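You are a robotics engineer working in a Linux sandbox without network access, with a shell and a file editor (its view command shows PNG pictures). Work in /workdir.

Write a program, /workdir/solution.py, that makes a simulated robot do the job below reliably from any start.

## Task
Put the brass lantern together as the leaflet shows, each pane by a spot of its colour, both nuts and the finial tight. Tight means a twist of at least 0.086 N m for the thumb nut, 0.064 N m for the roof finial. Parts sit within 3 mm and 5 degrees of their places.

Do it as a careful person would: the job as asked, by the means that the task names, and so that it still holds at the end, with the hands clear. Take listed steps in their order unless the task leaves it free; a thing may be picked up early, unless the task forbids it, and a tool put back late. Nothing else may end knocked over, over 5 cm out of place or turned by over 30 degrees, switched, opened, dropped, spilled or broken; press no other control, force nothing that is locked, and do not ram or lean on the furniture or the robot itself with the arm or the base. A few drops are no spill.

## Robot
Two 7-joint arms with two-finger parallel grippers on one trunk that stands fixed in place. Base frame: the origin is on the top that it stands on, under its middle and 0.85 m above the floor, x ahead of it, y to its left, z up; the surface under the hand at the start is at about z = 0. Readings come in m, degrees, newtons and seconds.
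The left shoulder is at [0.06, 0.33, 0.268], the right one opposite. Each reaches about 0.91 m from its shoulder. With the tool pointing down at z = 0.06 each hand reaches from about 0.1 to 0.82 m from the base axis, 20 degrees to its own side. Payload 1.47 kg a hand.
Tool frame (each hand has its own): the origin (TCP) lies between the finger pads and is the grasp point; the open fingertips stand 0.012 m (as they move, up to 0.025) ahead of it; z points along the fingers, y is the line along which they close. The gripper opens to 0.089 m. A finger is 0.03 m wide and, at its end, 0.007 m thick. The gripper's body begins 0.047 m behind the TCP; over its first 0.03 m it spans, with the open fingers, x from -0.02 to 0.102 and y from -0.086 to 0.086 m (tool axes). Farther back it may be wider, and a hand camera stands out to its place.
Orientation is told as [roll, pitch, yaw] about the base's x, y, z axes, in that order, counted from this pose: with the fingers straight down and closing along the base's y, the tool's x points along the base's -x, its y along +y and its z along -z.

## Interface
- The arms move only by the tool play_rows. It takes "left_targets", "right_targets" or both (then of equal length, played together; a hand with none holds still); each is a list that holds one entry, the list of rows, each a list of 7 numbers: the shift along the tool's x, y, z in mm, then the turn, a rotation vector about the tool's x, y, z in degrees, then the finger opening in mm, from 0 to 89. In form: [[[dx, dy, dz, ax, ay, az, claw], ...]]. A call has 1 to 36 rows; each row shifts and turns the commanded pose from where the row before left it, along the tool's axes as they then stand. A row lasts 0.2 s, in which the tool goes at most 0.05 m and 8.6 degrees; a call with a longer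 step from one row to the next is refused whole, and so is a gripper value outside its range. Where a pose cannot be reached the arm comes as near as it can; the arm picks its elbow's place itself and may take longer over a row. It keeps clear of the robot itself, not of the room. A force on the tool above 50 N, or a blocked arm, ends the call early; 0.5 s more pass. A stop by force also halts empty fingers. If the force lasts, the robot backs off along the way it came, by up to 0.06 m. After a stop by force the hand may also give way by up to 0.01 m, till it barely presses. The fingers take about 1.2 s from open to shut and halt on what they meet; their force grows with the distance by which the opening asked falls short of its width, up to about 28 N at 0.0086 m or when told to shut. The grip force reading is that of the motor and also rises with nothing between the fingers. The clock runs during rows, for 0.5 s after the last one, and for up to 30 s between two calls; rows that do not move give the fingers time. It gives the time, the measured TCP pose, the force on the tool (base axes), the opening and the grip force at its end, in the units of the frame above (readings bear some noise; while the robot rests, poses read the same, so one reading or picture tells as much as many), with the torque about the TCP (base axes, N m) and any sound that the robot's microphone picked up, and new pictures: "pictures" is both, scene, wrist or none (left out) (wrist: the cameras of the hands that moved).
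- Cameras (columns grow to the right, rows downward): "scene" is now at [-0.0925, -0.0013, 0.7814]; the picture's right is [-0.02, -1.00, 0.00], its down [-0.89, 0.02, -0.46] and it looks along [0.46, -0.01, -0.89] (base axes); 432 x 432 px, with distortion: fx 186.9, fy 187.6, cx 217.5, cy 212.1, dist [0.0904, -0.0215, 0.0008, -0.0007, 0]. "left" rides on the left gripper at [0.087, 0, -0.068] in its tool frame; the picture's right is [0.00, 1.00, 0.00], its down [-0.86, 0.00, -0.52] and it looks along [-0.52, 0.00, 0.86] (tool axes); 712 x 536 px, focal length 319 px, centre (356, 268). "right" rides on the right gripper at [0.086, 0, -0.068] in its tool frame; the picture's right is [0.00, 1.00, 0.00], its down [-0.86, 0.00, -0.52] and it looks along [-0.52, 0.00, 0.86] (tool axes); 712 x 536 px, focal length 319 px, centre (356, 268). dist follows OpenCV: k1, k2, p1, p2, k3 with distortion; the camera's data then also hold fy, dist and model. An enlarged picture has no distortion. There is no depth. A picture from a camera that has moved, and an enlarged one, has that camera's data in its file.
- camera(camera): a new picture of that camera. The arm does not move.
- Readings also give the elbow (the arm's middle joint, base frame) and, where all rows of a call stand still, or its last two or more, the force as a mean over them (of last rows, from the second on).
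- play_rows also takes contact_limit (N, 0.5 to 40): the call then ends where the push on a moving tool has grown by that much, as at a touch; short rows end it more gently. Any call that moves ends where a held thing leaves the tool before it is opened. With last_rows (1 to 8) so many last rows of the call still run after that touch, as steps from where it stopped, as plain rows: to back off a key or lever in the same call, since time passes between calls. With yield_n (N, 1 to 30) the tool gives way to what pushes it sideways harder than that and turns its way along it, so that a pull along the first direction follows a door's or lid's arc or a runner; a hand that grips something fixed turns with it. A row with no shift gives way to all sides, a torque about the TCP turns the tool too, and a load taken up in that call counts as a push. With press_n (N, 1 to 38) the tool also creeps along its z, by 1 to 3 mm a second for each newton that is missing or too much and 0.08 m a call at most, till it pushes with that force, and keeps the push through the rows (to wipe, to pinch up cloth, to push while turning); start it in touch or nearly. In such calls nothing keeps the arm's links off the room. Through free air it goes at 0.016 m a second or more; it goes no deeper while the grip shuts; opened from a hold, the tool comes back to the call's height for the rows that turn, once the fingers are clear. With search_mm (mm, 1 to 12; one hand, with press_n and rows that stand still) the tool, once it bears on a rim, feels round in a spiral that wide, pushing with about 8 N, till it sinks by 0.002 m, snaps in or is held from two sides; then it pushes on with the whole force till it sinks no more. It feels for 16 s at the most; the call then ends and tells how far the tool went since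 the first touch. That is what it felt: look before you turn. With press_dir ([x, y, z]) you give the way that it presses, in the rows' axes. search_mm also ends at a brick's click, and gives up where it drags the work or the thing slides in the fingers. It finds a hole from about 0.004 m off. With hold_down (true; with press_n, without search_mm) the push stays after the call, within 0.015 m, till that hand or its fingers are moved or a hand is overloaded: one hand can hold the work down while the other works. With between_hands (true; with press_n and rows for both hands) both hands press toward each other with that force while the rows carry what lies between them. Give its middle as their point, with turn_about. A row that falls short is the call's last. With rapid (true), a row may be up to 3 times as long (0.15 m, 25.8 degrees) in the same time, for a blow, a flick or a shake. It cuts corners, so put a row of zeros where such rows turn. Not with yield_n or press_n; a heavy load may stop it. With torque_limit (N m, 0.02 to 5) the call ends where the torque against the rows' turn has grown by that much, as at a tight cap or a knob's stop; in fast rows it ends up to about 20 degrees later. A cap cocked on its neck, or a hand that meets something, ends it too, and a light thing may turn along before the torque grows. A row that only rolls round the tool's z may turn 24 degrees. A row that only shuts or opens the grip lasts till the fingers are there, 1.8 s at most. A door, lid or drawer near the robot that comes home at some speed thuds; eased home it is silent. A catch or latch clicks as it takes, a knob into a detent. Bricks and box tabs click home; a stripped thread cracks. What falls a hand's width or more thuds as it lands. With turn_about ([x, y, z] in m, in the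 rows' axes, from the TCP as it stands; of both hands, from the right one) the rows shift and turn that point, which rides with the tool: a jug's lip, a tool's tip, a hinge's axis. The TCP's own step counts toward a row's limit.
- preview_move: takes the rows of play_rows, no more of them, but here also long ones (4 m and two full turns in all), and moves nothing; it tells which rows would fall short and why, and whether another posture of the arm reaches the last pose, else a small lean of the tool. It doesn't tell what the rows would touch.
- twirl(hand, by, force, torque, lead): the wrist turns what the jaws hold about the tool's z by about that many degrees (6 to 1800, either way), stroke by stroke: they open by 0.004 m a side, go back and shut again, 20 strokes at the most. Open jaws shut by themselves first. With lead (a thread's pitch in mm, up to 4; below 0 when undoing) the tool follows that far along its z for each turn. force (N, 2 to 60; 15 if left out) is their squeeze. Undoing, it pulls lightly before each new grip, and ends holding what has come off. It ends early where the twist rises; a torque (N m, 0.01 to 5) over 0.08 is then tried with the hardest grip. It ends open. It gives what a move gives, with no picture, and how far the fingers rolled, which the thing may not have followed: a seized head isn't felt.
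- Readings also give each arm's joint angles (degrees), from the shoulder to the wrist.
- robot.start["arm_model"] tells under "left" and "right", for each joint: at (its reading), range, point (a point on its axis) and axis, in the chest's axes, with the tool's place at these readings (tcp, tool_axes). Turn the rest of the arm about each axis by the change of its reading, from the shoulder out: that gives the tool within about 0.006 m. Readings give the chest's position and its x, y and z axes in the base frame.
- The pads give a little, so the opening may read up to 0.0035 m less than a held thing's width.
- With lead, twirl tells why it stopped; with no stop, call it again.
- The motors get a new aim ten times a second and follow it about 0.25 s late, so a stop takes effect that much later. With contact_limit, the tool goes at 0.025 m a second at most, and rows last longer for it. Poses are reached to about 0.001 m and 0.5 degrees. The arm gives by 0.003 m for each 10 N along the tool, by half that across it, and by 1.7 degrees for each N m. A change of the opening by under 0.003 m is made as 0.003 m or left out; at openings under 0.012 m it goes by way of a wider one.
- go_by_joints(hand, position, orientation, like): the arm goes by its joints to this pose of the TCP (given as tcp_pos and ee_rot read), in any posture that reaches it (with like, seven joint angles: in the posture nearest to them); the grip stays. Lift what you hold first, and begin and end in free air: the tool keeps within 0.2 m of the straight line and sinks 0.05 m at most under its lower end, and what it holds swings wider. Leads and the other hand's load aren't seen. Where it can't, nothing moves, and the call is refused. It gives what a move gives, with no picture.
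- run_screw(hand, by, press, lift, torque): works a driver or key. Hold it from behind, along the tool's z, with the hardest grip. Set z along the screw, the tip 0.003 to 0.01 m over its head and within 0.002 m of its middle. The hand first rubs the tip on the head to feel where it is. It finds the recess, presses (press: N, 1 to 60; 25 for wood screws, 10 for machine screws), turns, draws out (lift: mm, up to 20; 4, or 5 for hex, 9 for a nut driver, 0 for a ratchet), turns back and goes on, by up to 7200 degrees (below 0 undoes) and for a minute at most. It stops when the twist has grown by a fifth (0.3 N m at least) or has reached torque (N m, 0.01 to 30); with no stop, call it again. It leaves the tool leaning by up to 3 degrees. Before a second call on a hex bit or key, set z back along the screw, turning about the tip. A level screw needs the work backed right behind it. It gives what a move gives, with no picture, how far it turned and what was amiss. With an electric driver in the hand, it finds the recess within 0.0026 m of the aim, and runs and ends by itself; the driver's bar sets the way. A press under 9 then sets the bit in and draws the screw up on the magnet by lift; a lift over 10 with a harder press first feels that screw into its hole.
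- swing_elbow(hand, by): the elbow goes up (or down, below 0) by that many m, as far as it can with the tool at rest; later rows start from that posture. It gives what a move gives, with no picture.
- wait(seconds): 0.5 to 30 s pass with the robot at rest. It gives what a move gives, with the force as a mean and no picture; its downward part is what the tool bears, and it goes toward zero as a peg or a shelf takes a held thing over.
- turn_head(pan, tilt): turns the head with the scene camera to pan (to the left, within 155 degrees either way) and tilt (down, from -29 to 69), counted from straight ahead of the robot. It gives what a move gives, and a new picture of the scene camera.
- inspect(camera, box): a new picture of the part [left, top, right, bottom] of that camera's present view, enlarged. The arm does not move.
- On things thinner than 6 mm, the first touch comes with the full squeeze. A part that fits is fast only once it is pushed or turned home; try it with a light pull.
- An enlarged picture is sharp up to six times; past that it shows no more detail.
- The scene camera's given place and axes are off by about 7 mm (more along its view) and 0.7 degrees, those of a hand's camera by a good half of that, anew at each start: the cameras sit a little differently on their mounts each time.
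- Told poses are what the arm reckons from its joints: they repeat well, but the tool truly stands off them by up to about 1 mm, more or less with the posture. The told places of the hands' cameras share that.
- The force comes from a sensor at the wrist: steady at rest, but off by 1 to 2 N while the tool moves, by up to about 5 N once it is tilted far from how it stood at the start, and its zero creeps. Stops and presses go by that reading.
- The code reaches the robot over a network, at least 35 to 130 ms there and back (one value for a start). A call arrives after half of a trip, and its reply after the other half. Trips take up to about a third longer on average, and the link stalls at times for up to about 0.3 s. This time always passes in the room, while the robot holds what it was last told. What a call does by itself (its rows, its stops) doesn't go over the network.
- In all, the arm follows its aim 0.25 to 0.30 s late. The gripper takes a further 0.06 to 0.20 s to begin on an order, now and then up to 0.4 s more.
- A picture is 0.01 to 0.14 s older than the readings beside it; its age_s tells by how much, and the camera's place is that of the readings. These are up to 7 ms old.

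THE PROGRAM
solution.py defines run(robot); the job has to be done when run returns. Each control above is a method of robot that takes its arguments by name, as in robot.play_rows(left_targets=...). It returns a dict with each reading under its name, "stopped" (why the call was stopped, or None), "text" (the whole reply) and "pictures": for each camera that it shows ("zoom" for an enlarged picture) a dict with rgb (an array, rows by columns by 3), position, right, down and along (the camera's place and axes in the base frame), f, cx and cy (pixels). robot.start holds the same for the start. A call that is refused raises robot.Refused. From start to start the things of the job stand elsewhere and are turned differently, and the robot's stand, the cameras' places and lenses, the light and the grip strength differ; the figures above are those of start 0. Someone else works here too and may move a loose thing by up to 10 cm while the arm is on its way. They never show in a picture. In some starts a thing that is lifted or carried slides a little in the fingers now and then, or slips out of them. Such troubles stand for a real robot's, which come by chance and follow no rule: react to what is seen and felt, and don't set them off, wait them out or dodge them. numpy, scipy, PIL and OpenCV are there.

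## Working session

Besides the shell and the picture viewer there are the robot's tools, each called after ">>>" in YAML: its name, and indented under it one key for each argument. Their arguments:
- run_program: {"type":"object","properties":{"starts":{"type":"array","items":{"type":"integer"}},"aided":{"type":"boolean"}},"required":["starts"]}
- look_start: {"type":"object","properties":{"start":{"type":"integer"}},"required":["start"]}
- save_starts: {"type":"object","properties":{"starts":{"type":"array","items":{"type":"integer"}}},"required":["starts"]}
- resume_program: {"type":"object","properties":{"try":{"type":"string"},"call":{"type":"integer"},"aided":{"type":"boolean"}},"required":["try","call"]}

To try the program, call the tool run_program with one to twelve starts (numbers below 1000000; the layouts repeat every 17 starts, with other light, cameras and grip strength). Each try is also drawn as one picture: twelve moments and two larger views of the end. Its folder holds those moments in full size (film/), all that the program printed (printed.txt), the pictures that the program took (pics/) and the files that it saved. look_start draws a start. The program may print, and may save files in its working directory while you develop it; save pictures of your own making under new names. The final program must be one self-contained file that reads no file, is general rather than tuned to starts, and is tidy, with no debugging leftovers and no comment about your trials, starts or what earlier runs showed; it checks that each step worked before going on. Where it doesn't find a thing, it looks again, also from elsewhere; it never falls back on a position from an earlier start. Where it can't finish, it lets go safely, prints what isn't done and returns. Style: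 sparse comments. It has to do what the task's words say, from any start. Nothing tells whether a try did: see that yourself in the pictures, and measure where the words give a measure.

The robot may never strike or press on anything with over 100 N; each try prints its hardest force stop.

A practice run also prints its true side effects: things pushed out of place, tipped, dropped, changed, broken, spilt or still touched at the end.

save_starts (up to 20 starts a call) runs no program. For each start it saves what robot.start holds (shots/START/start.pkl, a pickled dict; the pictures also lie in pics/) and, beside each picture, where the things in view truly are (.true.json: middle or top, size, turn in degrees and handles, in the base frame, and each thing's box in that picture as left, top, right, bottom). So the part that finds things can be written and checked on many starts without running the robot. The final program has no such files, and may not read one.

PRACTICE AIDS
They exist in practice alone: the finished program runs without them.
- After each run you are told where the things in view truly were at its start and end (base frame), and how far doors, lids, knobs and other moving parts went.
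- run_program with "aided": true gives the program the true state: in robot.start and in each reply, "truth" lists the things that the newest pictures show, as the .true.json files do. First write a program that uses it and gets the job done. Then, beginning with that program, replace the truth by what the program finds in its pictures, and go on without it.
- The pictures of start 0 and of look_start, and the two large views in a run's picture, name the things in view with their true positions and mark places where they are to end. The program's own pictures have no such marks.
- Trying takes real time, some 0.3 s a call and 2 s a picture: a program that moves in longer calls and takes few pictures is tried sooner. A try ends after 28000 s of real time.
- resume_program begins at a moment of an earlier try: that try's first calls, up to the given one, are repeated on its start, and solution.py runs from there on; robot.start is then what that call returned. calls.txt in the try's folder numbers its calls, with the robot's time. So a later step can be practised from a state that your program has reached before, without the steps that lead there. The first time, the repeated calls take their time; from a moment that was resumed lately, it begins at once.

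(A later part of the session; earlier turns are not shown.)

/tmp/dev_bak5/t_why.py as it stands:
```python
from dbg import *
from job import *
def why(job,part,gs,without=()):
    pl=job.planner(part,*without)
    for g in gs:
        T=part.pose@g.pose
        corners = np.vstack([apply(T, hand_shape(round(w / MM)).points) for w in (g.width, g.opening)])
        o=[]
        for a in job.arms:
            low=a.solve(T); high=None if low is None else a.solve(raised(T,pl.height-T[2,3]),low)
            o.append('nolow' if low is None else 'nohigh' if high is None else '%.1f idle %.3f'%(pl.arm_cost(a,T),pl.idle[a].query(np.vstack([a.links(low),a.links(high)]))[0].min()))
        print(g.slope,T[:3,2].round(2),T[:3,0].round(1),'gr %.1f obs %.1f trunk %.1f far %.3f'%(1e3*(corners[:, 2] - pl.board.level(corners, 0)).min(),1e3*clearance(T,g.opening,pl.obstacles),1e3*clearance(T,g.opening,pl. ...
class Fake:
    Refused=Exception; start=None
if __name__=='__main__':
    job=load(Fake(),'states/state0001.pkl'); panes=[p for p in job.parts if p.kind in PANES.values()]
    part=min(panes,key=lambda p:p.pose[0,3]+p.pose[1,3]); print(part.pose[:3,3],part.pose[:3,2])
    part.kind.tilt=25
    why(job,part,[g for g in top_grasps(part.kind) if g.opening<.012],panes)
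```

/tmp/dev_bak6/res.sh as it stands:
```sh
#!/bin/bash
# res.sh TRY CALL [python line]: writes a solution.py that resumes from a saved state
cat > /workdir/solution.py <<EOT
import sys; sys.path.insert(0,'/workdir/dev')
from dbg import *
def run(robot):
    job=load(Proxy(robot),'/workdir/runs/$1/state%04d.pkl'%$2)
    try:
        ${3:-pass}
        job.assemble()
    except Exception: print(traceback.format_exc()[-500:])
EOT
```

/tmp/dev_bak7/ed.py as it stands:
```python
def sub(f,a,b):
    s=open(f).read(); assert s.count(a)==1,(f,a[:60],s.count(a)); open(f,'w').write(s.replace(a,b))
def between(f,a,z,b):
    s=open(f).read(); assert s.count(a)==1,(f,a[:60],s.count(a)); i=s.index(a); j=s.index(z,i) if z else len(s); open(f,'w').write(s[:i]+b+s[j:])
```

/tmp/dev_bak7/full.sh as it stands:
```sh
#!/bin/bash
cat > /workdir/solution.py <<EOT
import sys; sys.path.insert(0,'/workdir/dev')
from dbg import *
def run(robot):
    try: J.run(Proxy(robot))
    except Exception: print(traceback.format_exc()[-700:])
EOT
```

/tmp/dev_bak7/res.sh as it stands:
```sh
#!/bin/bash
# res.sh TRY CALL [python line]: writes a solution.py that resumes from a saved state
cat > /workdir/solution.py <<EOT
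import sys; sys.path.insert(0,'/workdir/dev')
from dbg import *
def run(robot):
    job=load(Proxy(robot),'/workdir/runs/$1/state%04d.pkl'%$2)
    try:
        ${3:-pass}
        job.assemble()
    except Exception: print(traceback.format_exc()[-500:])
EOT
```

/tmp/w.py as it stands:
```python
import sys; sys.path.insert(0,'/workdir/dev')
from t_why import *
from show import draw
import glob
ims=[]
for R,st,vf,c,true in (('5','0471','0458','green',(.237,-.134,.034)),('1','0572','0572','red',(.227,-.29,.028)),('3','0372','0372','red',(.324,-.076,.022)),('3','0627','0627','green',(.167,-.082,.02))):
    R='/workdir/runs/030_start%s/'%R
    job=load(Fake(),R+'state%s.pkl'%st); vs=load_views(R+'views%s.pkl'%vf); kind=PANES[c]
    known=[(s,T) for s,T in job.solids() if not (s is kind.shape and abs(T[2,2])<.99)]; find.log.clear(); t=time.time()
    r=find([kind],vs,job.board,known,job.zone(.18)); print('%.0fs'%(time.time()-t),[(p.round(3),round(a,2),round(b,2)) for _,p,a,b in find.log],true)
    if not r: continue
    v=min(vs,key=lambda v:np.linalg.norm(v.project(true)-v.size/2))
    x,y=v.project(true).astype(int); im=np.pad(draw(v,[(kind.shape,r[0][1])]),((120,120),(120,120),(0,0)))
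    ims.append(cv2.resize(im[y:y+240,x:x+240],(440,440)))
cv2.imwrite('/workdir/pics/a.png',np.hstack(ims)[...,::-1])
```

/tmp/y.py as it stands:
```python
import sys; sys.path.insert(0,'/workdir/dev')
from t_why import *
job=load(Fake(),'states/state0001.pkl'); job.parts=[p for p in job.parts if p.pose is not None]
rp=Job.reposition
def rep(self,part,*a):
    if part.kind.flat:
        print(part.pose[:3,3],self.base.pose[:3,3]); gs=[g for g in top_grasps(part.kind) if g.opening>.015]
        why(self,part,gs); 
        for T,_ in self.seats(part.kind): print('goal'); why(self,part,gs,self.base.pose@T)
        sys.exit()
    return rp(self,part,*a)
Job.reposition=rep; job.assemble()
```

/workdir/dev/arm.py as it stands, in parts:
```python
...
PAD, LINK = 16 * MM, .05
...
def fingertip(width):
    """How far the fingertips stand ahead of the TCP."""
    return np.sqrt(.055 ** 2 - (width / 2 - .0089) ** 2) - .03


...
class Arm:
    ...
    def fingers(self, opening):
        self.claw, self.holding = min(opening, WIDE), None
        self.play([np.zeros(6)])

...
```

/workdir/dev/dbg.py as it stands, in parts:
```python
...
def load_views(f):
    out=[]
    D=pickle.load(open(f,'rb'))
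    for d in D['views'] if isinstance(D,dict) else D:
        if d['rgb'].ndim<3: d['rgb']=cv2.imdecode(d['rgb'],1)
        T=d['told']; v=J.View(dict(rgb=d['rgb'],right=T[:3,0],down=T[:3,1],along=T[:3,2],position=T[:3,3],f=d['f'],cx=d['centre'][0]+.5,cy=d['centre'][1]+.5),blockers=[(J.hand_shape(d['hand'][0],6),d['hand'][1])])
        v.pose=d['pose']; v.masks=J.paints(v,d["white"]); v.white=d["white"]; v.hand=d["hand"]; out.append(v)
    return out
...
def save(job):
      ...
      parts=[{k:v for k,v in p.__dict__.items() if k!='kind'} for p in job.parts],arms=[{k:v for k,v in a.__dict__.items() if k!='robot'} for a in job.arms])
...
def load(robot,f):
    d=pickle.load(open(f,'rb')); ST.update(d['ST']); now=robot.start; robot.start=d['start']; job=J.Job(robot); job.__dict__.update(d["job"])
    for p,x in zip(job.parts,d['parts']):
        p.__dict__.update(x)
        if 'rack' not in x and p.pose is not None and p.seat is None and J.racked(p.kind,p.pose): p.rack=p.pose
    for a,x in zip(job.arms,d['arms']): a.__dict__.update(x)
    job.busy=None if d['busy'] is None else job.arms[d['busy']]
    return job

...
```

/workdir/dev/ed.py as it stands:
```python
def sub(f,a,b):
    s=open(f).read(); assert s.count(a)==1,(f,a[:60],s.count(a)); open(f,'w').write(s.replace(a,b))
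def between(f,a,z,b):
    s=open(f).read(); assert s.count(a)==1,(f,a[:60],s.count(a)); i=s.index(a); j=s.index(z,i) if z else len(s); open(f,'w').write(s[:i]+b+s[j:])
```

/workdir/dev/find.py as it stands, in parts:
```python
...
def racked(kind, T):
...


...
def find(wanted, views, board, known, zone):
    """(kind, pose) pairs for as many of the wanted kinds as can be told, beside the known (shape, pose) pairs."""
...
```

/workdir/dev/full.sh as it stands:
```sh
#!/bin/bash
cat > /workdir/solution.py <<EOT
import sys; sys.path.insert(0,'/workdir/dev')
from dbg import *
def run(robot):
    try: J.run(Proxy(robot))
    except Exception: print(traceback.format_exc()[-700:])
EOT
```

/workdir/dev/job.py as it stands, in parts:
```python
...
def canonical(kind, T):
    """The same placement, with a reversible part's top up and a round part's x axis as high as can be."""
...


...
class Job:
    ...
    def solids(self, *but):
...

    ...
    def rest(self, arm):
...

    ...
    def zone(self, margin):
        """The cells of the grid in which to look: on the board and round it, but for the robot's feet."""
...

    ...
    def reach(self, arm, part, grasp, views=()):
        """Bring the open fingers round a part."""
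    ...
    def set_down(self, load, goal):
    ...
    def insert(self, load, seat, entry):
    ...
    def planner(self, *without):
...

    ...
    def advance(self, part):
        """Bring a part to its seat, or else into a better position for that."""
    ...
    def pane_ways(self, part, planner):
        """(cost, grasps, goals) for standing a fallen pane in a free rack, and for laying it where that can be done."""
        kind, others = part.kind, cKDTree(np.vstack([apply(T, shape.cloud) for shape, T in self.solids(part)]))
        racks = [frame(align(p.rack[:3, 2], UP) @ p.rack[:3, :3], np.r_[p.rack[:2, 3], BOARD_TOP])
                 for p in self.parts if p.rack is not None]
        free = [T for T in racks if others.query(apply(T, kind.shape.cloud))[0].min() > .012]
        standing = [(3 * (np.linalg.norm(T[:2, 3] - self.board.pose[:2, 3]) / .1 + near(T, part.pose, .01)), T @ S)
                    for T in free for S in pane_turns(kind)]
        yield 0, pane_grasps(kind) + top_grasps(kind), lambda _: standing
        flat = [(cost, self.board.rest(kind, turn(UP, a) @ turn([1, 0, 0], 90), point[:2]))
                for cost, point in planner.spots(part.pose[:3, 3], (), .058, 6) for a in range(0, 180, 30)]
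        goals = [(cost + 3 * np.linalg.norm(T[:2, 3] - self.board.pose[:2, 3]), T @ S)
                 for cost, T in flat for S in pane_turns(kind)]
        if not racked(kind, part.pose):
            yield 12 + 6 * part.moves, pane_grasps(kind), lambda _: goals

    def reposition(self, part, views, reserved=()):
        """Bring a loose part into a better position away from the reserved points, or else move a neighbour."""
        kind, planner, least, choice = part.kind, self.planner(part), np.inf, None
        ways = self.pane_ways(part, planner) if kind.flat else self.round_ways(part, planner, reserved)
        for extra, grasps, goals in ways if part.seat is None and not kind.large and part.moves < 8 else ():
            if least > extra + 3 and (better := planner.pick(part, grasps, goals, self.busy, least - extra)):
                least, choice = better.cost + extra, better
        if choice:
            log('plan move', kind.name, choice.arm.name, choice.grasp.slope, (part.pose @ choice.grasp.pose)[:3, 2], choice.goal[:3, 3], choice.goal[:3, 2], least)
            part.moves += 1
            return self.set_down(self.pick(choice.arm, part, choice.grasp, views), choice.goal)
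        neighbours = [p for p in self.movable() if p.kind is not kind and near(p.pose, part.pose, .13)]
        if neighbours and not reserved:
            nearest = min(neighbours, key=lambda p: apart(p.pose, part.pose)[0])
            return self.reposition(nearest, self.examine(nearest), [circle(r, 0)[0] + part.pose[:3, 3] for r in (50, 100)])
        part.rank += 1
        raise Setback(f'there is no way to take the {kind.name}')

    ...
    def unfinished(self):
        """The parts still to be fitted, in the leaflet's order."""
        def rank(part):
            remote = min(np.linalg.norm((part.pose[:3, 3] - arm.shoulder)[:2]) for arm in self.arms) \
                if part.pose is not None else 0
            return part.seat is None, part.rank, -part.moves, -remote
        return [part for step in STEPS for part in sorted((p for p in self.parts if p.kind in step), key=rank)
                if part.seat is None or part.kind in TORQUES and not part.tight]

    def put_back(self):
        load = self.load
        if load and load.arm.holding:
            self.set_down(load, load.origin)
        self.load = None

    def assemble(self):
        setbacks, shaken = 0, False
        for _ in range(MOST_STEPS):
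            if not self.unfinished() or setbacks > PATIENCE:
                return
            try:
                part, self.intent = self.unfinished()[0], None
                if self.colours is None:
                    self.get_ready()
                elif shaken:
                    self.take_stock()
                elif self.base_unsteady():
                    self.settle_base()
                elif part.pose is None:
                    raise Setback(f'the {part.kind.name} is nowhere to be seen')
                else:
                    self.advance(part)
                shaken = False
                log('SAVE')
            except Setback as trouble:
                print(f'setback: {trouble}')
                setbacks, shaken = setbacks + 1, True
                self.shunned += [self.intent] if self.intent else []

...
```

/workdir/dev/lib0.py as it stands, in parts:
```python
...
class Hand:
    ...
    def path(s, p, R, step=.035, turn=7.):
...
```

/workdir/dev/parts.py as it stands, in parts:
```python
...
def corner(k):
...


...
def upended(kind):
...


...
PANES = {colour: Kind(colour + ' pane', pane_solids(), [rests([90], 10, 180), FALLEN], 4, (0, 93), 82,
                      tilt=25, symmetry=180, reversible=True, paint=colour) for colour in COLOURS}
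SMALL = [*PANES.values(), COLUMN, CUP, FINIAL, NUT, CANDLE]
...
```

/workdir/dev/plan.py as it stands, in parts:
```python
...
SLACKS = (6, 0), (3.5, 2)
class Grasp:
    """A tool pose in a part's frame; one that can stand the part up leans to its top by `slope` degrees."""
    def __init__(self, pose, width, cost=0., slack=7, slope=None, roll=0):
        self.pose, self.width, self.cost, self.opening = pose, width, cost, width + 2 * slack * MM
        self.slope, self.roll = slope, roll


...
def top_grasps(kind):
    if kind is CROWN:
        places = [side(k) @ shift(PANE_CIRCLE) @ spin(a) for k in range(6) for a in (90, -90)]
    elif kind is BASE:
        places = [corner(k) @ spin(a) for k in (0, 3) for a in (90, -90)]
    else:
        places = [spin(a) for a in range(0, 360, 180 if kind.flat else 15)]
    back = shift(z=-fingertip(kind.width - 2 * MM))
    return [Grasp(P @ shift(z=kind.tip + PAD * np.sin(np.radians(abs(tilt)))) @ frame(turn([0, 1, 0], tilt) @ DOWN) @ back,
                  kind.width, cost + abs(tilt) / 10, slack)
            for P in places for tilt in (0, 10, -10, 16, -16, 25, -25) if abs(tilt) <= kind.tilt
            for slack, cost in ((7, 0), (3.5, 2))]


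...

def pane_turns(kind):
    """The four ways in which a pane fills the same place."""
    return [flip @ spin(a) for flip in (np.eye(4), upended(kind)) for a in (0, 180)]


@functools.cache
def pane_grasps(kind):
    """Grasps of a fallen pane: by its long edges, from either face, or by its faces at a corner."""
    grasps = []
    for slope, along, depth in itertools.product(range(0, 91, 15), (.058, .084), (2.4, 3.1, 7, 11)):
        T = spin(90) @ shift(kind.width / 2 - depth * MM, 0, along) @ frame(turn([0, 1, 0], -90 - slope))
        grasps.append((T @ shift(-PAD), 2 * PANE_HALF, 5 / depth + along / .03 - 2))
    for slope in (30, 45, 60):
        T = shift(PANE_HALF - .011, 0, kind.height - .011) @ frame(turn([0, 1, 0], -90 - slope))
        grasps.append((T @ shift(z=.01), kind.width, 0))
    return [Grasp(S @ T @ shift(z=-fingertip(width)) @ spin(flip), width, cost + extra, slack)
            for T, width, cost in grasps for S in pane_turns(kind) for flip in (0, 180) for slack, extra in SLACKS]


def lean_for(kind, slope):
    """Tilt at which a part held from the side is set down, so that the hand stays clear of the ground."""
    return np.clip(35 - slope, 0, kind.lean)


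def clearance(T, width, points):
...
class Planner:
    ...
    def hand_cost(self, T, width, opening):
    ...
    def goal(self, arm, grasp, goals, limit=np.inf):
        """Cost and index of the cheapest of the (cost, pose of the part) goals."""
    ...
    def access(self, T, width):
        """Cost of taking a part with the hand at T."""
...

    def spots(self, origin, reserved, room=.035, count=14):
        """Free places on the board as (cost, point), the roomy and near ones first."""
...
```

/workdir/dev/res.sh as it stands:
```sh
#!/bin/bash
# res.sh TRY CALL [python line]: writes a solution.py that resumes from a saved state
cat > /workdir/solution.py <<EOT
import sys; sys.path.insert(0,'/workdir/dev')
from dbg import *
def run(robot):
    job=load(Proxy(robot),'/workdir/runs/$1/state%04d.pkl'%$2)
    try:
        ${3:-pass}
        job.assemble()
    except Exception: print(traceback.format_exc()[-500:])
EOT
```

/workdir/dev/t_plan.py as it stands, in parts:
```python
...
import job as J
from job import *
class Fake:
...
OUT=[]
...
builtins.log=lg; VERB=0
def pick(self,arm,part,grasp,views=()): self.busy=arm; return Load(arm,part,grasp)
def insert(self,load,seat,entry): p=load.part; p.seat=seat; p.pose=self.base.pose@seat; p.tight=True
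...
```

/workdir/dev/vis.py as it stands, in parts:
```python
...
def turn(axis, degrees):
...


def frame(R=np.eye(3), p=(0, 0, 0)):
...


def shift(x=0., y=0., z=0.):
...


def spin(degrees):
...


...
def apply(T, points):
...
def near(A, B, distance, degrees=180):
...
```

```bash
cd /workdir/dev; sed -i 's/J.print=lambda s:(print(ST\[.calls.\],s\[:110\]),note(ST\[.calls.\],s))/J.print=lambda *a:(print(ST["calls"],a[0][:110]),note(ST["calls"],*a)) if len(a)==1 and isinstance(a[0],str) else print(*a)/' dbg.py; sed -i 's/^from job import \*/from job import *\ndel print/' t_plan.py; python /tmp/y.py 2>&1 | cut -c1-250
```

```text
[ 0.1844 -0.2948  0.012 ] [ 0.2831 -0.0914  0.012 ]
None [-0.03  0.01 -1.  ] yaw88 gr80.9 obs71.4 ft9 far-147 hc0.5 ['L:oth-68,oh-43 M:oth-57,oh-58 noup(oth-21,oh-50) noup(oth-21,oh-50) =inf', 'nolow']
None [-0.03 -0.17 -0.99] yaw88 gr81.0 obs71.4 ft14 far-146 hc0.0 ['L:oth-49,oh-38 M:oth-34,oh-48 noup(oth-4,oh-48) noup(oh-42) =inf', 'nolow']
None [-0.02  0.18 -0.98] yaw88 gr80.9 obs71.4 ft6 far-147 hc1.3 ['L:oth-80,oh-47 M:oth-69,oh-73 noup(ik) noup(ik) =inf', 'nolow']
None [-0.04 -0.27 -0.96] yaw89 gr81.1 obs71.3 ft17 far-146 hc0.0 ['L:oth-35,oh-41 M:oth-18,oh-40 U:oh-10 U:oh-10 =inf', 'nolow']
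None [-0.02  0.28 -0.96] yaw88 gr80.9 obs71.3 ft6 far-147 hc1.6 ['nolow', 'nolow']
None [-0.04 -0.42 -0.91] yaw89 gr81.1 obs71.1 ft22 far-146 hc0.0 ['L:oth-14,oh-44 M:oh-44 U: U: =inf', 'L:own-0 M: U:own-7 U: =inf']
None [-0.01  0.43 -0.9 ] yaw87 gr80.9 obs71.2 ft5 far-147 hc1.7 ['nolow', 'nolow']
None [-0.03  0.01 -1.  ] yaw-92 gr80.9 obs71.4 ft9 far-147 hc0.5 ['L:oth-68,oh-43 M:oth-56,oh-58 noup(oth-21,oh-50) noup(oth-21,oh-50) =inf', 'nolow']
None [-0.02  0.18 -0.98] yaw-92 gr80.9 obs71.4 ft6 far-147 hc1.3 ['L:oth-80,oh-47 M:oth-69,oh-73 noup(ik) noup(ik) =inf', 'nolow']
None [-0.03 -0.17 -0.99] yaw-92 gr81.0 obs59.3 ft14 far-146 hc0.0 ['L:oth-48,oh-40 M:oth-34,oh-48 noup(oth-4,oh-48) noup(oh-42) =inf', 'nolow']
None [-0.02  0.28 -0.96] yaw-92 gr80.9 obs71.3 ft6 far-147 hc1.6 ['nolow', 'nolow']
None [-0.04 -0.27 -0.96] yaw-91 gr81.1 obs46.9 ft17 far-146 hc0.0 ['L:oth-35,oh-34 M:oth-18,oh-38 U:oh-10 U:oh-10 =inf', 'nolow']
None [-0.01  0.43 -0.9 ] yaw-93 gr80.9 obs71.2 ft5 far-147 hc1.7 ['nolow', 'nolow']
None [-0.04 -0.42 -0.91] yaw-91 gr81.1 obs29.8 ft22 far-146 hc0.0 ['L:oth-14,oh-27 M:oh-18 U: U: =inf', 'L:own-0 M: U:own-7 U: =inf']
goal
None [-0. -0. -1.] yaw-14 gr97.4 obs2.4 ft940 far-70 hc2.8 ['L: M: U: U: =0.5', 'L: M: U: U: =0.5']
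None [-0.17  0.04 -0.98] yaw-14 gr97.4 obs2.8 ft940 far-45 hc2.7 ['L: M: U: U: =0.6', 'L: M: U: U: =0.3']
None [ 0.17 -0.04 -0.98] yaw-14 gr97.4 obs2.7 ft940 far-89 hc2.7 ['L: M: U: U: =0.6', 'L: M: U: U: =1.6']
None [-0.27  0.07 -0.96] yaw-14 gr97.5 obs2.8 ft940 far-24 hc2.6 ['L: M: U: U: =0.6', 'L: M: U: U: =0.4']
None [ 0.27 -0.07 -0.96] yaw-14 gr97.5 obs2.6 ft940 far-102 hc2.7 ['L: M: U: U: =0.6', 'L: M: U: U: =2.1']
None [-0.41  0.11 -0.91] yaw-14 gr97.5 obs2.7 ft940 far6 hc2.7 ['L: M: U: U: =0.7', 'L: M: U: U: =0.6']
None [ 0.41 -0.11 -0.91] yaw-14 gr97.5 obs2.7 ft940 far-115 hc2.7 ['L: M: U: U: =0.8', 'L: M: U: U: =2.7']
None [-0. -0. -1.] yaw166 gr97.4 obs2.4 ft940 far-21 hc2.8 ['L: M: U: U: =0.5', 'L: M: U: U: =0.5']
None [ 0.17 -0.04 -0.98] yaw166 gr97.4 obs2.7 ft940 far-36 hc2.7 ['L: M: U: U: =0.6', 'L: M: U: U: =1.6']
None [-0.17  0.04 -0.98] yaw166 gr97.4 obs2.8 ft940 far0 hc2.8 ['L: M: U: U: =0.6', 'L: M: U: U: =0.3']
None [ 0.27 -0.07 -0.96] yaw166 gr97.5 obs2.6 ft940 far-47 hc2.7 ['L: M: U: U: =0.6', 'L: M: U: U: =2.1']
None [-0.27  0.07 -0.96] yaw166 gr97.5 obs2.8 ft940 far11 hc3.3 ['L: M: U: U: =0.6', 'L: M: U: U: =0.4']
None [ 0.41 -0.11 -0.91] yaw166 gr97.5 obs2.7 ft940 far-65 hc2.7 ['L: M: U: U: =0.8', 'L: M: U: U: =2.7']
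None [-0.41  0.11 -0.91] yaw166 gr97.5 obs2.7 ft940 far25 hc5.6 ['L: M: U: U: =0.7', 'L: M: U: U: =0.4']
```

```bash
cd /workdir/dev; cat > /tmp/e5.py <<'EOF'
import sys; sys.path.insert(0,'/workdir/dev')
from ed import *
sub('plan.py','for tilt in (0, 10, -10, 16, -16, 25, -25) if','for tilt in (0, 10, -10, 16, -16, 25, -25, 33, -33) if')
sub('parts.py','tilt=25, symmetry=180, reversible=True, paint=colour','tilt=33, symmetry=180, reversible=True, paint=colour')
sub('dbg.py',"""        if 'rack' not in x and p.pose is not None and p.seat is None and J.racked(p.kind,p.pose): p.rack=p.pose
""","""    if 'rack' not in x:
        import glob
        first=d if 'states/' in f else pickle.load(open(sorted(glob.glob(os.path.dirname(f)+'/state*.pkl'))[0],'rb'))
        for p,x in zip(job.parts,first['parts']):
            if x['pose'] is not None and J.racked(p.kind,x['pose']): p.rack=x['pose']
""")
EOF
python /tmp/e5.py; python /tmp/w.py; for s in 1 3 5; do ls ../runs/030_start$s | grep -E "^(state|views)" | tr '\n' ' '; echo; done; grep -n "setback" ../runs/030_start{1,3,5}/printed.txt | cut -c1-150 | head -30
```

```text
6s [(array([ 0.239, -0.132,  0.037]), np.float64(0.56), np.float64(0.77))] (0.237, -0.134, 0.034)
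6s [(array([ 0.232, -0.29 ,  0.029]), np.float64(0.68), np.float64(0.89))] (0.227, -0.29, 0.028)
9s [(array([ 0.324, -0.077,  0.022]), np.float64(0.68), np.float64(0.91))] (0.324, -0.076, 0.022)
5s [(array([ 0.167, -0.082,  0.019]), np.float64(0.63), np.float64(0.91))] (0.167, -0.082, 0.02)
state0056.pkl state0071.pkl state0092.pkl state0113.pkl state0141.pkl state0162.pkl state0184.pkl state0226.pkl state0256.pkl state0276.pkl state0307.pkl state0329.pkl state0348.pkl state0389.pkl state0417.pkl state0445.pkl state0473.pkl state0502.pkl state0523.pkl state0572.pkl state0617.pkl state0661.pkl state0689.pkl state0720.pkl state0755.pkl state0787.pkl state0820.pkl views0056.pkl views0226.pkl views0389.pkl views0572.pkl views0617.pkl views0661.pkl views0755.pkl views0787.pkl views0820.pkl 
state0059.pkl state0080.pkl state0110.pkl state0141.pkl state0162.pkl state0186.pkl state0208.pkl state0231.pkl state0263.pkl state0284.pkl state0305.pkl state0334.pkl state0372.pkl state0411.pkl state0461.pkl state0489.pkl state0507.pkl state0546.pkl state0574.pkl state0594.pkl state0627.pkl state0660.pkl state0688.pkl state0715.pkl state0748.pkl views0059.pkl views0372.pkl views0489.pkl views0546.pkl views0627.pkl views0660.pkl views0715.pkl views0748.pkl 
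state0062.pkl state0090.pkl state0117.pkl state0138.pkl state0159.pkl state0180.pkl state0202.pkl state0225.pkl state0246.pkl state0275.pkl state0294.pkl state0313.pkl state0333.pkl state0361.pkl state0471.pkl state0489.pkl state0516.pkl state0541.pkl state0572.pkl state0607.pkl state0650.pkl state0674.pkl state0705.pkl state0740.pkl state0766.pkl state0793.pkl views0062.pkl views0458.pkl views0650.pkl 
../runs/030_start1/printed.txt:47:setback: the part slipped out of the fingers
../runs/030_start1/printed.txt:86:setback: the part slipped out of the fingers
../runs/030_start1/printed.txt:132:setback: it found no way there; nothing moved
../runs/030_start1/printed.txt:143:setback: the hand met something above the nut
../runs/030_start1/printed.txt:151:setback: the hand met something above the nut
../runs/030_start1/printed.txt:173:setback: there is no way to take the red pane
../runs/030_start1/printed.txt:177:setback: there is no way to take the red pane
../runs/030_start1/printed.txt:181:setback: there is no way to take the red pane
../runs/030_start1/printed.txt:185:setback: there is no way to take the red pane
../runs/030_start3/printed.txt:82:setback: the part slipped out of the fingers
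../runs/030_start3/printed.txt:104:setback: there is no way to take the red pane
../runs/030_start3/printed.txt:119:setback: the part slipped out of the fingers
../runs/030_start3/printed.txt:141:setback: the place is out of reach
../runs/030_start3/printed.txt:143:setback: the part slipped out of the fingers
../runs/030_start3/printed.txt:147:setback: there is no way to take the green pane
../runs/030_start3/printed.txt:159:setback: there is no way to take the red pane
../runs/030_start3/printed.txt:163:setback: there is no way to take the green pane
../runs/030_start3/printed.txt:167:setback: there is no way to take the red pane
../runs/030_start5/printed.txt:120:setback: the green pane does not go in
../runs/030_start5/printed.txt:171:setback: the nut lies otherwise than it seemed
```

View /workdir/pics/a.png

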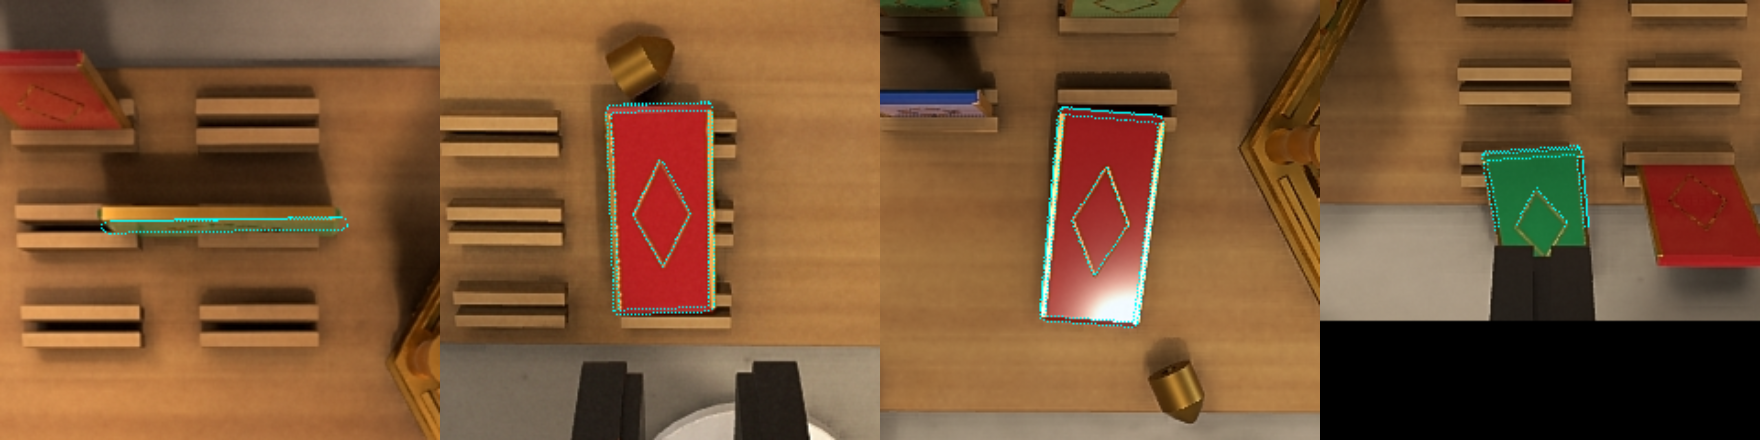

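```bash
cd /workdir/dev; cat > /tmp/w2.py <<'EOF'
import sys; sys.path.insert(0,'/workdir/dev')
from t_why import *
for R,st,vf,c in (('5','0471','0458','green'),('1','0572','0572','red'),('3','0372','0372','red'),('3','0627','0627','green')):
    R='/workdir/runs/030_start%s/'%R
    job=load(Fake(),R+'state%s.pkl'%st); vs=load_views(R+'views%s.pkl'%vf); kind=PANES[c]
    known=[(s,T) for s,T in job.solids() if not (s is kind.shape and abs(T[2,2])<.99)]
    r=find([kind],vs,job.board,known,job.zone(.18))
    ps=[p for p in job.parts if p.kind is kind]
    part=next((p for p in ps if p.pose is None or abs(p.pose[2,2])<.99),None) or [p for p in ps if p.seat is not None][-1]
    part.seat=None; part.pose=canonical(kind,r[0][1]); OUT.clear()
    job.parts=[p for p in job.parts if p.pose is not None]
    print(part.pose[:3,:3].round(2).tolist())
    for i in range(3):
        t=time.time()
        try: job.advance(part)
        except Setback as e: print(e); break
        print('%.0fs'%(time.time()-t),OUT[-1:],'held w',LAST[0].width,(LAST[0].pose[:3,2]).round(2),LAST[0].pose[:3,3].round(3))
        if part.seat is not None: break
EOF
sed -i 's/^def pick(self,arm,part,grasp,views=()): self.busy=arm;/LAST=[0]\ndef pick(self,arm,part,grasp,views=()): self.busy=arm; LAST[0]=grasp;/' t_plan.py; python /tmp/w2.py
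```

```text
[[0.17, -0.99, 0.02], [0.07, -0.01, -1.0], [0.98, 0.17, 0.06]]
there is no way to take the green pane
[[0.01, 0.05, -1.0], [-1.0, -0.07, -0.01], [-0.07, 1.0, 0.05]]
3s ['MOVE(red pane r None z-0.84->236,92 lie $20)'] held w 0.044 [ 0.   -0.87  0.5 ] [-0.     0.027  0.037]
3s ['MOVE(red pane r None z-0.71->185,-295 up $14)'] held w 0.044 [-0.   -0.71 -0.71] [0.    0.027 0.063]
0s ['red pane:r/33$12'] held w 0.004 [ 0.54 -0.   -0.84] [-0.013  0.     0.111]
[[-0.08, 0.16, -0.98], [-1.0, 0.04, 0.09], [0.05, 0.99, 0.16]]
5s ['MOVE(red pane r None z-0.99->393,-137 lie $21)'] held w 0.044 [-0. -1.  0.] [0.    0.022 0.042]
4s ['MOVE(red pane r None z-1.00->313,-91 lie $27)'] held w 0.044 [ 0. -1. -0.] [-0.     0.022  0.051]
5s ['MOVE(red pane r None z-1.00->313,-91 lie $33)'] held w 0.044 [ 0. -1. -0.] [-0.     0.022  0.051]
[[-0.09, -0.38, 0.92], [0.99, 0.01, 0.1], [-0.05, 0.93, 0.37]]
2s ['MOVE(green pane r None z-0.79->197,-70 up $14)'] held w 0.044 [-0.   -0.5  -0.87] [0.    0.024 0.096]
0s ['MOVE(green pane r None z-0.79->197,-70 up $14)'] held w 0.004 [ 0.  0. -1.] [0.    0.    0.106]
```

```bash
cd /workdir/dev; cat > /tmp/w3.py <<'EOF'
import sys; sys.path.insert(0,'/workdir/dev')
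from t_why import *
import os
for i,(R,st,vf,c) in enumerate((('5','0471','0458','green'),('1','0572','0572','red'),('3','0372','0372','red'))):
    R='/workdir/runs/030_start%s/'%R
    job=load(Fake(),R+'state%s.pkl'%st); kind=PANES[c]
    if not os.path.exists('/tmp/fp%d.npy'%i):
        vs=load_views(R+'views%s.pkl'%vf)
        known=[(s,T) for s,T in job.solids() if not (s is kind.shape and abs(T[2,2])<.99)]
        np.save('/tmp/fp%d.npy'%i,find([kind],vs,job.board,known,job.zone(.18))[0][1])
    ps=[p for p in job.parts if p.kind is kind]
    part=next((p for p in ps if p.pose is None or abs(p.pose[2,2])<.99),None) or [p for p in ps if p.seat is not None][-1]
    part.seat=None; part.pose=canonical(kind,np.load('/tmp/fp%d.npy'%i)); OUT.clear()
    for p in job.parts:
        if p is not part and p.kind.flat and p.seat is None: p.pose=None
    job.parts=[p for p in job.parts if p.pose is not None or p.kind.flat]
    pl=job.planner(part); _,gs,goals=next(job.pane_ways(part,pl)); print('case',i,'racks',len(goals(0))//4)
    ok=[(g.cost+pl.hand_cost(part.pose@g.pose,g.width,g.opening),g) for g in gs]; ok=[(c,g) for c,g in ok if c<99]
    seen={}
    for c,g in ok:
        for a in job.arms:
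            r=pl.reach(a,part.pose@g.pose)[0]
            if r<99:
                key=(a.name,g.width,tuple(g.pose[:3,2].round(2)),int(np.sign((part.pose@g.pose)[2,0])))
                if key not in seen or seen[key][0]>c+r: seen[key]=(c+r,g,a)
    for key,(c,g,a) in sorted(seen.items(),key=lambda x:x[1][0])[:9]:
        gc,ix=pl.goal(a,g,goals(0))
        print(key[0],key[1],np.array(key[2]),'cam up' if key[3]>0 else 'cam down','%.1f'%c,(part.pose@g.pose)[:3,2].round(2),'goal %.1f'%gc,None if ix is None else goals(0)[ix][1][:2,3])
EOF
python /tmp/w3.py
```

```text
case 0 racks 6
right 0.004 [-0.71  0.   -0.71] cam up 4.8 [-0.13  0.66 -0.74] goal 7.1 [ 0.1954 -0.1189]
right 0.004 [-0.71  0.   -0.71] cam down 4.8 [-0.13  0.66 -0.74] goal 10.1 [ 0.276  -0.1946]
right 0.004 [-0.5   0.   -0.87] cam up 5.0 [-0.1   0.83 -0.55] goal 7.1 [ 0.1954 -0.1189]
right 0.004 [-0.42  0.   -0.91] cam up 8.8 [-0.09  0.88 -0.47] goal 4.3 [ 0.2762 -0.1188]
right 0.004 [-0.54  0.   -0.84] cam up 9.4 [-0.11  0.8  -0.59] goal 4.7 [ 0.2762 -0.1188]
case 1 racks 6
right 0.044 [ 0.   -0.87  0.5 ] cam down 5.0 [-0.54  0.05 -0.84] goal inf None
right 0.044 [ 0.   -0.97  0.26] cam down 5.6 [-0.3   0.06 -0.95] goal inf None
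right 0.044 [ 0.   -0.71  0.71] cam down 13.0 [-0.74  0.04 -0.67] goal inf None
case 2 racks 6
right 0.044 [-0. -1.  0.] cam up 3.0 [-0.16 -0.04 -0.99] goal inf None
left 0.044 [-0. -1.  0.] cam up 3.4 [-0.16 -0.04 -0.99] goal inf None
right 0.044 [-0.   -0.5  -0.87] cam down 6.4 [ 0.77 -0.09 -0.63] goal 5.4 [ 0.2775 -0.07  ]
right 0.044 [-0.   -0.5  -0.87] cam up 6.8 [ 0.77 -0.09 -0.63] goal 5.3 [ 0.1969 -0.0703]
right 0.044 [ 0.   -0.97  0.26] cam up 7.1 [-0.41 -0.02 -0.91] goal inf None
right 0.044 [-0. -1.  0.] cam down 7.1 [-0.16 -0.04 -0.99] goal inf None
left 0.044 [ 0.   -0.97  0.26] cam up 7.4 [-0.41 -0.02 -0.91] goal inf None
left 0.044 [-0. -1.  0.] cam down 7.4 [-0.16 -0.04 -0.99] goal inf None
right 0.044 [ 0.   -0.97  0.26] cam down 9.8 [-0.41 -0.02 -0.91] goal inf None
```

```bash
cd /workdir/dev; cat > /tmp/e6.py <<'EOF'
import sys; sys.path.insert(0,'/workdir/dev')
from ed import *
between('plan.py','''def pane_turns(kind):''','def lean_for','''def pane_turns(kind):
    """The four ways in which a pane fills the same place."""
    return [flip @ spin(a) for flip in (np.eye(4), upended(kind)) for a in (0, 180)]


def edge_grasps(kind, slopes, heights, depths):
    """Grasps of a pane by its long edges, with a corner of the pads at these heights and depths behind its face (mm)."""
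    width = 2 * PANE_HALF
    return [Grasp(spin(90) @ shift(kind.width / 2 - depth * MM, 0, height * MM) @ frame(turn([0, 1, 0], -90 - slope))
                  @ shift(-PAD, 0, -fingertip(width)) @ spin(flip), width, 5 / depth + height / 30 - 2 + extra, slack)
            for slope, height, depth, flip, (slack, extra) in itertools.product(slopes, heights, depths, (0, 180), SLACKS)]


@functools.cache
def pane_grasps(kind):
    """Grasps of a fallen pane: by its long edges, or by its faces at a corner."""
    grasps = edge_grasps(kind, range(0, 91, 15), (58, 84), (2.4, 3.1, 7, 11))
    grasps += [Grasp(shift(PANE_HALF - .011, 0, kind.height - .011) @ frame(turn([0, 1, 0], -90 - slope))
                     @ shift(z=.01 - fingertip(kind.width)) @ spin(flip), kind.width, extra, slack)
               for slope, flip, (slack, extra) in itertools.product((30, 45, 60), (0, 180), SLACKS)]
    return [Grasp(S @ g.pose, g.width, g.cost, g.slack) for g in grasps for S in pane_turns(kind)]


''')
sub('plan.py','self.slope, self.roll = slope, roll','self.slack, self.slope, self.roll = slack, slope, roll')
between('job.py','        free = [T for T in racks','    def reposition(','''        racks = [(min(g.cost + planner.access(T @ g.pose, g.width) for g in top_grasps(kind)[::2]), T) for T in racks
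                 if others.query(apply(T, kind.shape.cloud))[0].min() > .012 and not near(T, part.pose, .005, 5)]
        standing = [(cost, T @ S) for cost, T in racks for S in pane_turns(kind)]

        @functools.cache
        def lying():
            raising = [(planner.goal(arm, g, standing)[0], arm, g)
                       for g in edge_grasps(kind, (30, 45), [84], [3.1])[::2] for arm in self.arms]
            places = [(cost, self.board.rest(kind, turn(UP, a) @ turn([1, 0, 0], 90), point[:2]))
                      for cost, point in planner.spots(part.pose[:3, 3], (), .056, 6) for a in range(0, 360, 30)]
            places = [(cost + min(planner.goal(arm, g, [(more, T)])[0] for more, arm, g in raising), T) for cost, T in places]
            return [(cost, T @ S) for cost, T in places for S in pane_turns(kind)]

        yield 0, pane_grasps(kind) + top_grasps(kind), lambda _: standing
        if not racked(kind, part.pose):
            yield 5 + 6 * part.moves, pane_grasps(kind), lambda _: lying()

''')
between('job.py','''            remote = min(''','''        return [part for step''','''            if part.pose is None:
                return part.seat is None, part.rank, 1
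            remote = min(np.linalg.norm((part.pose[:3, 3] - arm.shoulder)[:2]) for arm in self.arms)
            return part.seat is None, part.rank, part.kind.flat and not racked(part.kind, part.pose), -part.moves, -remote
''')
EOF
python /tmp/e6.py; sed -i 's/^    job.parts=\[p for p in job.parts if p.pose is not None\]/    for p in job.parts:\n        if p is not part and p.kind.flat and p.seat is None: p.pose=None\n    job.parts=[p for p in job.parts if p.pose is not None or p.kind.flat]/' /tmp/w2.py; python /tmp/w2.py
```

```text
[[0.17, -0.99, 0.02], [0.07, -0.01, -1.0], [0.98, 0.17, 0.06]]
4s ['MOVE(green pane r None z-0.74->195,-119 up $8)'] held w 0.004 [-0.71  0.   -0.71] [0.021 0.    0.092]
0s ['MOVE(green pane r None z-0.74->195,-119 up $8)'] held w 0.004 [ 0.  0. -1.] [0.    0.    0.106]
[[0.01, 0.05, -1.0], [-1.0, -0.07, -0.01], [-0.07, 1.0, 0.05]]
7s ['MOVE(red pane r None z-0.95->241,188 lie $23)'] held w 0.044 [ 0.   -0.97  0.26] [-0.     0.026  0.044]
4s ['MOVE(red pane r None z-0.71->184,-221 up $12)'] held w 0.044 [-0.   -0.71 -0.71] [0.    0.027 0.089]
0s ['red pane:r/16$8'] held w 0.004 [ 0.28 -0.   -0.96] [-0.007  0.     0.11 ]
[[-0.08, 0.16, -0.98], [-1.0, 0.04, 0.09], [0.05, 0.99, 0.16]]
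4s ['MOVE(red pane r None z-0.63->197,-70 up $7)'] held w 0.044 [-0.   -0.5  -0.87] [0.    0.024 0.096]
0s ['MOVE(red pane r None z-0.63->197,-70 up $7)'] held w 0.004 [ 0.  0. -1.] [0.    0.    0.106]
[[-0.09, -0.38, 0.92], [0.99, 0.01, 0.1], [-0.05, 0.93, 0.37]]
5s ['MOVE(green pane r None z-0.92->278,-70 up $4)'] held w 0.044 [-0.   -0.71 -0.71] [0.    0.023 0.063]
0s ['MOVE(green pane r None z-0.92->278,-70 up $4)'] held w 0.004 [ 0.  0. -1.] [0.    0.    0.106]
```

```bash
cd /workdir/dev; sed -i 's/return part.seat is None, part.rank, 1$/return part.seat is None, part.rank, 2/' job.py; bash res.sh 030_start3 372 "job.take_stock(); J.PATIENCE=2; J.STEPS[5:]=[]"
```

```text
(no output)
```

>>> resume_program:
  try: "030_start3"
  call: 372

```text
start 3: the program ran to its end; ended at 1191 s after 263 calls; force stops 0; side effects: none; picture: runs/031_start3/film.png
truly, at the start (base frame, m): lantern base middle [0.292, 0.065, 0.075], turned -90.0 degrees; candle cup middle [0.16, 0.195, 0.019], turned -152.0 degrees; short candle middle [0.217, 0.468, 0.011], turned 180.0 degrees; lantern column middle [0.207, 0.395, 0.05], turned -90.0 degrees; lantern column middle [0.207, 0.35, 0.05], turned -90.0 degrees; lantern column middle [0.207, 0.305, 0.05], turned -90.0 degrees; lantern column middle [0.257, 0.395, 0.05], turned -90.0 degrees; lantern column middle [0.257, 0.35, 0.05], turned -90.0 degrees; lantern column middle [0.257, 0.305, 0.05], turned -90.0 degrees; slotted crown middle [0.332, 0.24, 0.024], turned -90.0 degrees; red pane middle [0.198, -0.145, 0.059], turned -90.0 degrees; green pane middle [0.238, -0.07, 0.059], turned -90.0 degrees; blue pane middle [0.278, -0.145, 0.059], turned -90.0 degrees; red pane middle [0.278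, -0.07, 0.059], turned -90.0 degrees; green pane middle [0.238, -0.145, 0.059], turned -90.0 degrees; blue pane middle [0.198, -0.07, 0.059], turned -90.0 degrees
truly, at the end (base frame, m): lantern base middle [0.292, 0.065, 0.075], turned -90.0 degrees; candle cup middle [0.292, 0.064, 0.04], turned 97.0 degrees; short candle middle [0.292, 0.064, 0.057], turned 3.0 degrees; lantern column middle [0.234, 0.098, 0.066], turned 154.0 degrees; lantern column middle [0.349, 0.031, 0.066], turned 105.0 degrees; lantern column middle [0.292, 0.131, 0.066], turned -126.0 degrees; lantern column middle [0.234, 0.032, 0.066], turned 179.0 degrees; lantern column middle [0.349, 0.098, 0.066], turned 67.0 degrees; lantern column middle [0.292, -0.001, 0.066], turned -105.0 degrees; slotted crown middle [0.292, 0.066, 0.107], turned -30.0 degrees; red pane middle [0.234, 0.065, 0.075], turned -89.0 degrees; green pane middle [0.264, 0.015, 0.075], turned -30.0 degrees; blue pane middle [0.264, 0.115, 0.075], turned -151.0 degrees; red pane middle [0.35, 0.066, 0.075], turned -89.0 degrees; green pane middle [0.322, 0.115, 0.075], turned -30.0 degrees; blue pane middle [0.321, 0.015, 0.075], turned -150.0 degrees
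435 setback: the part slipped out of the fingers
436 setback: stopped in row 1 (right hand): the held thing left the tool; the commanded pose is now the measured o
```

```bash
cd /workdir/runs/031_start3; grep -v "^S" log.txt | grep -v "marks" | cut -c1-200 | head -90
```

```text
400/757 search [] 
402/765 sight green pane [0.2371 -0.0700 0.0586] d [-0.0014 -0.0000 0.0000] tilt 0.2274 0.6945 0.9161 #39
404/770 sight green pane [0.2371 -0.0700 0.0586] d [-0.0001 0.0000 -0.0000] tilt 0.03447 0.647 0.8776 #40
404/770 plan seat green pane right -90.04 -30.06 cost 2.969 tilt 0.0001146 
408/777 sight green pane [0.2370 -0.0699 0.0587] d [-0.0001 0.0000 0.0001] tilt 0.04057 0.5913 0.6732 #41
411/782 grip green pane 0.0045 [-0.6 0.4 0.1 0.2 -0.1 0.0] 
416/790 hold green pane [-0.1 -0.4 -0.1 -0.3 0.6 -0.2] 0.4419 0.0045 #42
418/791 lantern crown [0.2933 0.0652 0.1035] d [-0.0 -1.1 0.2 0.0 -0.0 -0.0] 0.6905 #43
420/800 lowered [-0.6 0.1 -1.1] 1.125 [-0.4 -0.3 1.1] 
425/806 sight blue pane [0.1970 -0.0706 0.0585] d [-0.0015 -0.0003 0.0000] tilt 0.1479 0.6735 0.8984 #44
427/811 sight blue pane [0.1968 -0.0703 0.0584] d [-0.0002 0.0003 -0.0001] tilt 0.05963 0.6804 0.8941 #45
427/811 plan seat blue pane right -90 -150.1 cost 3.25 tilt 0.0001146 
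431/818 sight blue pane [0.1968 -0.0702 0.0584] d [0.0000 0.0001 0.0000] tilt 0.02492 0.6128 0.6599 #46
434/823 grip blue pane 0.0045 [0.4 0.3 0.3 0.2 0.0 0.2] 
435 setback: the part slipped out of the fingers
436/825   stop play_rows stopped in row 1 (right hand): the held thing left the tool; the commanded pose is now the measured one 
436 setback: stopped in row 1 (right hand): the held thing left the tool; the commanded pose is now the measured one
465/872 search [('blue pane', ([0.198, -0.071, 0.059], 2, 90))] 
467/882 sight blue pane [0.1983 -0.0708 0.0587] d [0.0004 0.0003 0.0001] tilt 1.8 0.6906 0.9059 #47
469/887 sight blue pane [0.1983 -0.0707 0.0587] d [0.0000 0.0000 -0.0000] tilt 1.771 0.6842 0.8973 #48
469/887 plan seat blue pane left 89.97 29.92 cost 3.356 tilt 0.0001146 
482/909 sight blue pane [0.1986 -0.0708 0.0587] d [0.0003 -0.0000 0.0001] tilt 1.603 0.6156 0.7968 #49
485/914 grip blue pane 0.0045 [-0.3 0.0 -0.2 0.2 0.0 -0.2] 
490/921 hold blue pane [-0.9 0.2 -0.3 -0.2 0.2 0.1] 0.5852 0.0045 #50
492/923 lantern crown [0.2932 0.0657 0.1034] d [0.5 0.0 -0.1 0.0 -0.0 0.2] 0.6529 #51
494/931 lowered [0.1483 -0.2715 -0.4479] 0.4489 [0.2 0.1 1.2] 
499/938 sight blue pane [0.2774 -0.1447 0.0585] d [-0.0010 -0.0000 -0.0000] tilt 0.1334 0.7415 0.9007 #52
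501/943 sight blue pane [0.2775 -0.1450 0.0584] d [0.0001 -0.0003 -0.0001] tilt 0.06065 0.6975 0.8543 #53
501/943 plan seat blue pane left 90.05 30.09 cost 3.515 tilt 0.0001146 
505/949 sight blue pane [0.2776 -0.1450 0.0583] d [0.0001 -0.0000 -0.0001] tilt 0.1369 0.6381 0.7409 #54
508/954 grip blue pane 0.0045 [0.1 0.4 0.4 -0.1 -0.0 -0.1] 
514/963 hold blue pane [-1.2 -0.3 -1.4 -0.1 0.2 -0.4] 0.5518 0.0045 #55
516/964 lantern crown [0.2931 0.0660 0.1035] d [0.3 0.1 0.1 0.0 0.1 -0.2] 0.6722 #56
518/972 lowered [-0.3 -0.7 -1.9] 1.872 [0.1 0.0 1.5] 
524/980 sight green pane [0.2376 -0.1451 0.0585] d [-0.0011 -0.0001 -0.0000] tilt 0.1913 0.6716 0.9158 #57
526/985 sight green pane [0.2376 -0.1455 0.0585] d [0.0000 -0.0004 -0.0000] tilt 0.07393 0.6299 0.866 #58
526/985 plan seat green pane left 90.11 149.9 cost 4.349 tilt 10 
530/992 sight green pane [0.2379 -0.1456 0.0586] d [0.0003 -0.0001 0.0000] tilt 0.3363 0.5865 0.898 #59
533/997 grip green pane 0.0045 [0.2 -0.1 0.3 -0.1 -0.1 -0.2] 
539/1006 hold green pane [-1.5 -0.7 -0.3 -0.7 0.3 -0.4] 0.4992 0.0045 #60
541/1008 lantern crown [0.2926 0.0654 0.1039] d [-0.6 0.5 0.3 -0.1 -0.0 0.0] 0.6544 #61
543/1016 lowered [0.3839 -0.8678 0.1569] -0.08141 [-0.2000 0.2000 0.7000] 
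549/1024 sight red pane [0.1972 -0.1447 0.0586] d [-0.0013 0.0005 0.0001] tilt 0.16 0.6445 0.9036 #62
551/1029 sight red pane [0.1972 -0.1450 0.0586] d [0.0000 -0.0003 -0.0000] tilt 0.07156 0.6274 0.9052 #63
551/1029 plan seat red pane left 90.28 89.91 cost 4.636 tilt 10 
555/1036 sight red pane [0.1973 -0.1449 0.0586] d [0.0001 0.0000 -0.0000] tilt 0.02902 0.5984 0.9067 #64
558/1041 grip red pane 0.0045 [0.7 -0.3 -0.7 -0.2 0.1 0.2] 
564/1048 hold red pane [-2.2 -0.8 0.8 -0.1 0.3 1.1] 0.5573 0.0045 #65
566/1050 lantern crown [0.2924 0.0659 0.1031] d [0.5 0.3 -0.8 0.1 -0.0 0.1] 0.7138 #66
568/1058 lowered [0.0662 -0.0511 0.3699] -0.3533 [-0.1000 -0.3000 1.0000] 
573/1065 sight red pane [0.3241 -0.0762 0.0217] d [0.0005 0.0008 -0.0008] tilt 80.4 0.6669 0.9401 #67
575/1071 sight red pane [0.3245 -0.0763 0.0217] d [0.0004 -0.0001 -0.0000] tilt 80.08 0.6485 0.9452 #68
575/1071 plan move red pane right None [0.7640 -0.0672 -0.6417] [0.1973 -0.0708 0.0120] [-0.0000 0.0000 1.0000] 6.474 
589/1103 sight red pane [0.3243 -0.0761 0.0216] d [-0.0002 0.0002 -0.0001] tilt 80.75 0.597 0.948 #69
592/1109 grip red pane 0.0442 [-0.5 0.5 -0.7 0.2 0.1 0.1] 
599/1123 hold red pane [0.7 0.0 -1.6 0.1 0.6 0.2] 0.5957 0.0442 #70
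601/1127 lowered [0.8 -0.0 -1.7] 1.931 [-0.4 0.0 1.2] 
606/1136 sight red pane [0.1969 -0.0697 0.0584] d [-0.0004 0.0011 -0.0001] tilt 0.1607 0.703 0.9052 #71
608/1141 sight red pane [0.1971 -0.0698 0.0584] d [0.0002 -0.0001 0.0000] tilt 0.02046 0.6609 0.896 #72
608/1141 plan seat red pane left 89.92 89.97 cost 3.935 tilt 0.0001146 
621/1164 sight red pane [0.1974 -0.0698 0.0584] d [0.0003 -0.0000 0.0000] tilt 0.283 0.62 0.8333 #73
624/1170 grip red pane 0.0045 [-0.1 0.1 0.2 0.2 -0.2 -0.2] 
629/1178 hold red pane [-1.4 -1.2 -0.1 -0.5 1.0 0.9] 0.6774 0.0045 #74
631/1179 lantern crown [0.2922 0.0652 0.1032] d [-0.6 0.2 0.1 -0.0 0.0 0.5] 0.6691 #75
633/1188 lowered [-0.7299 -0.8141 -0.8165] 0.8327 [-0.4 0.6 1.3] 
```

```bash
cd /workdir/dev; python - <<'EOF'
from ed import *
sub('job.py','''            self.set_down(load, load.origin)
''','''            self.set_down(load, load.origin)
        elif load:
            load.arm.fingers(load.grasp.opening)
''')
EOF
bash full.sh
```

```text
(no output)
```

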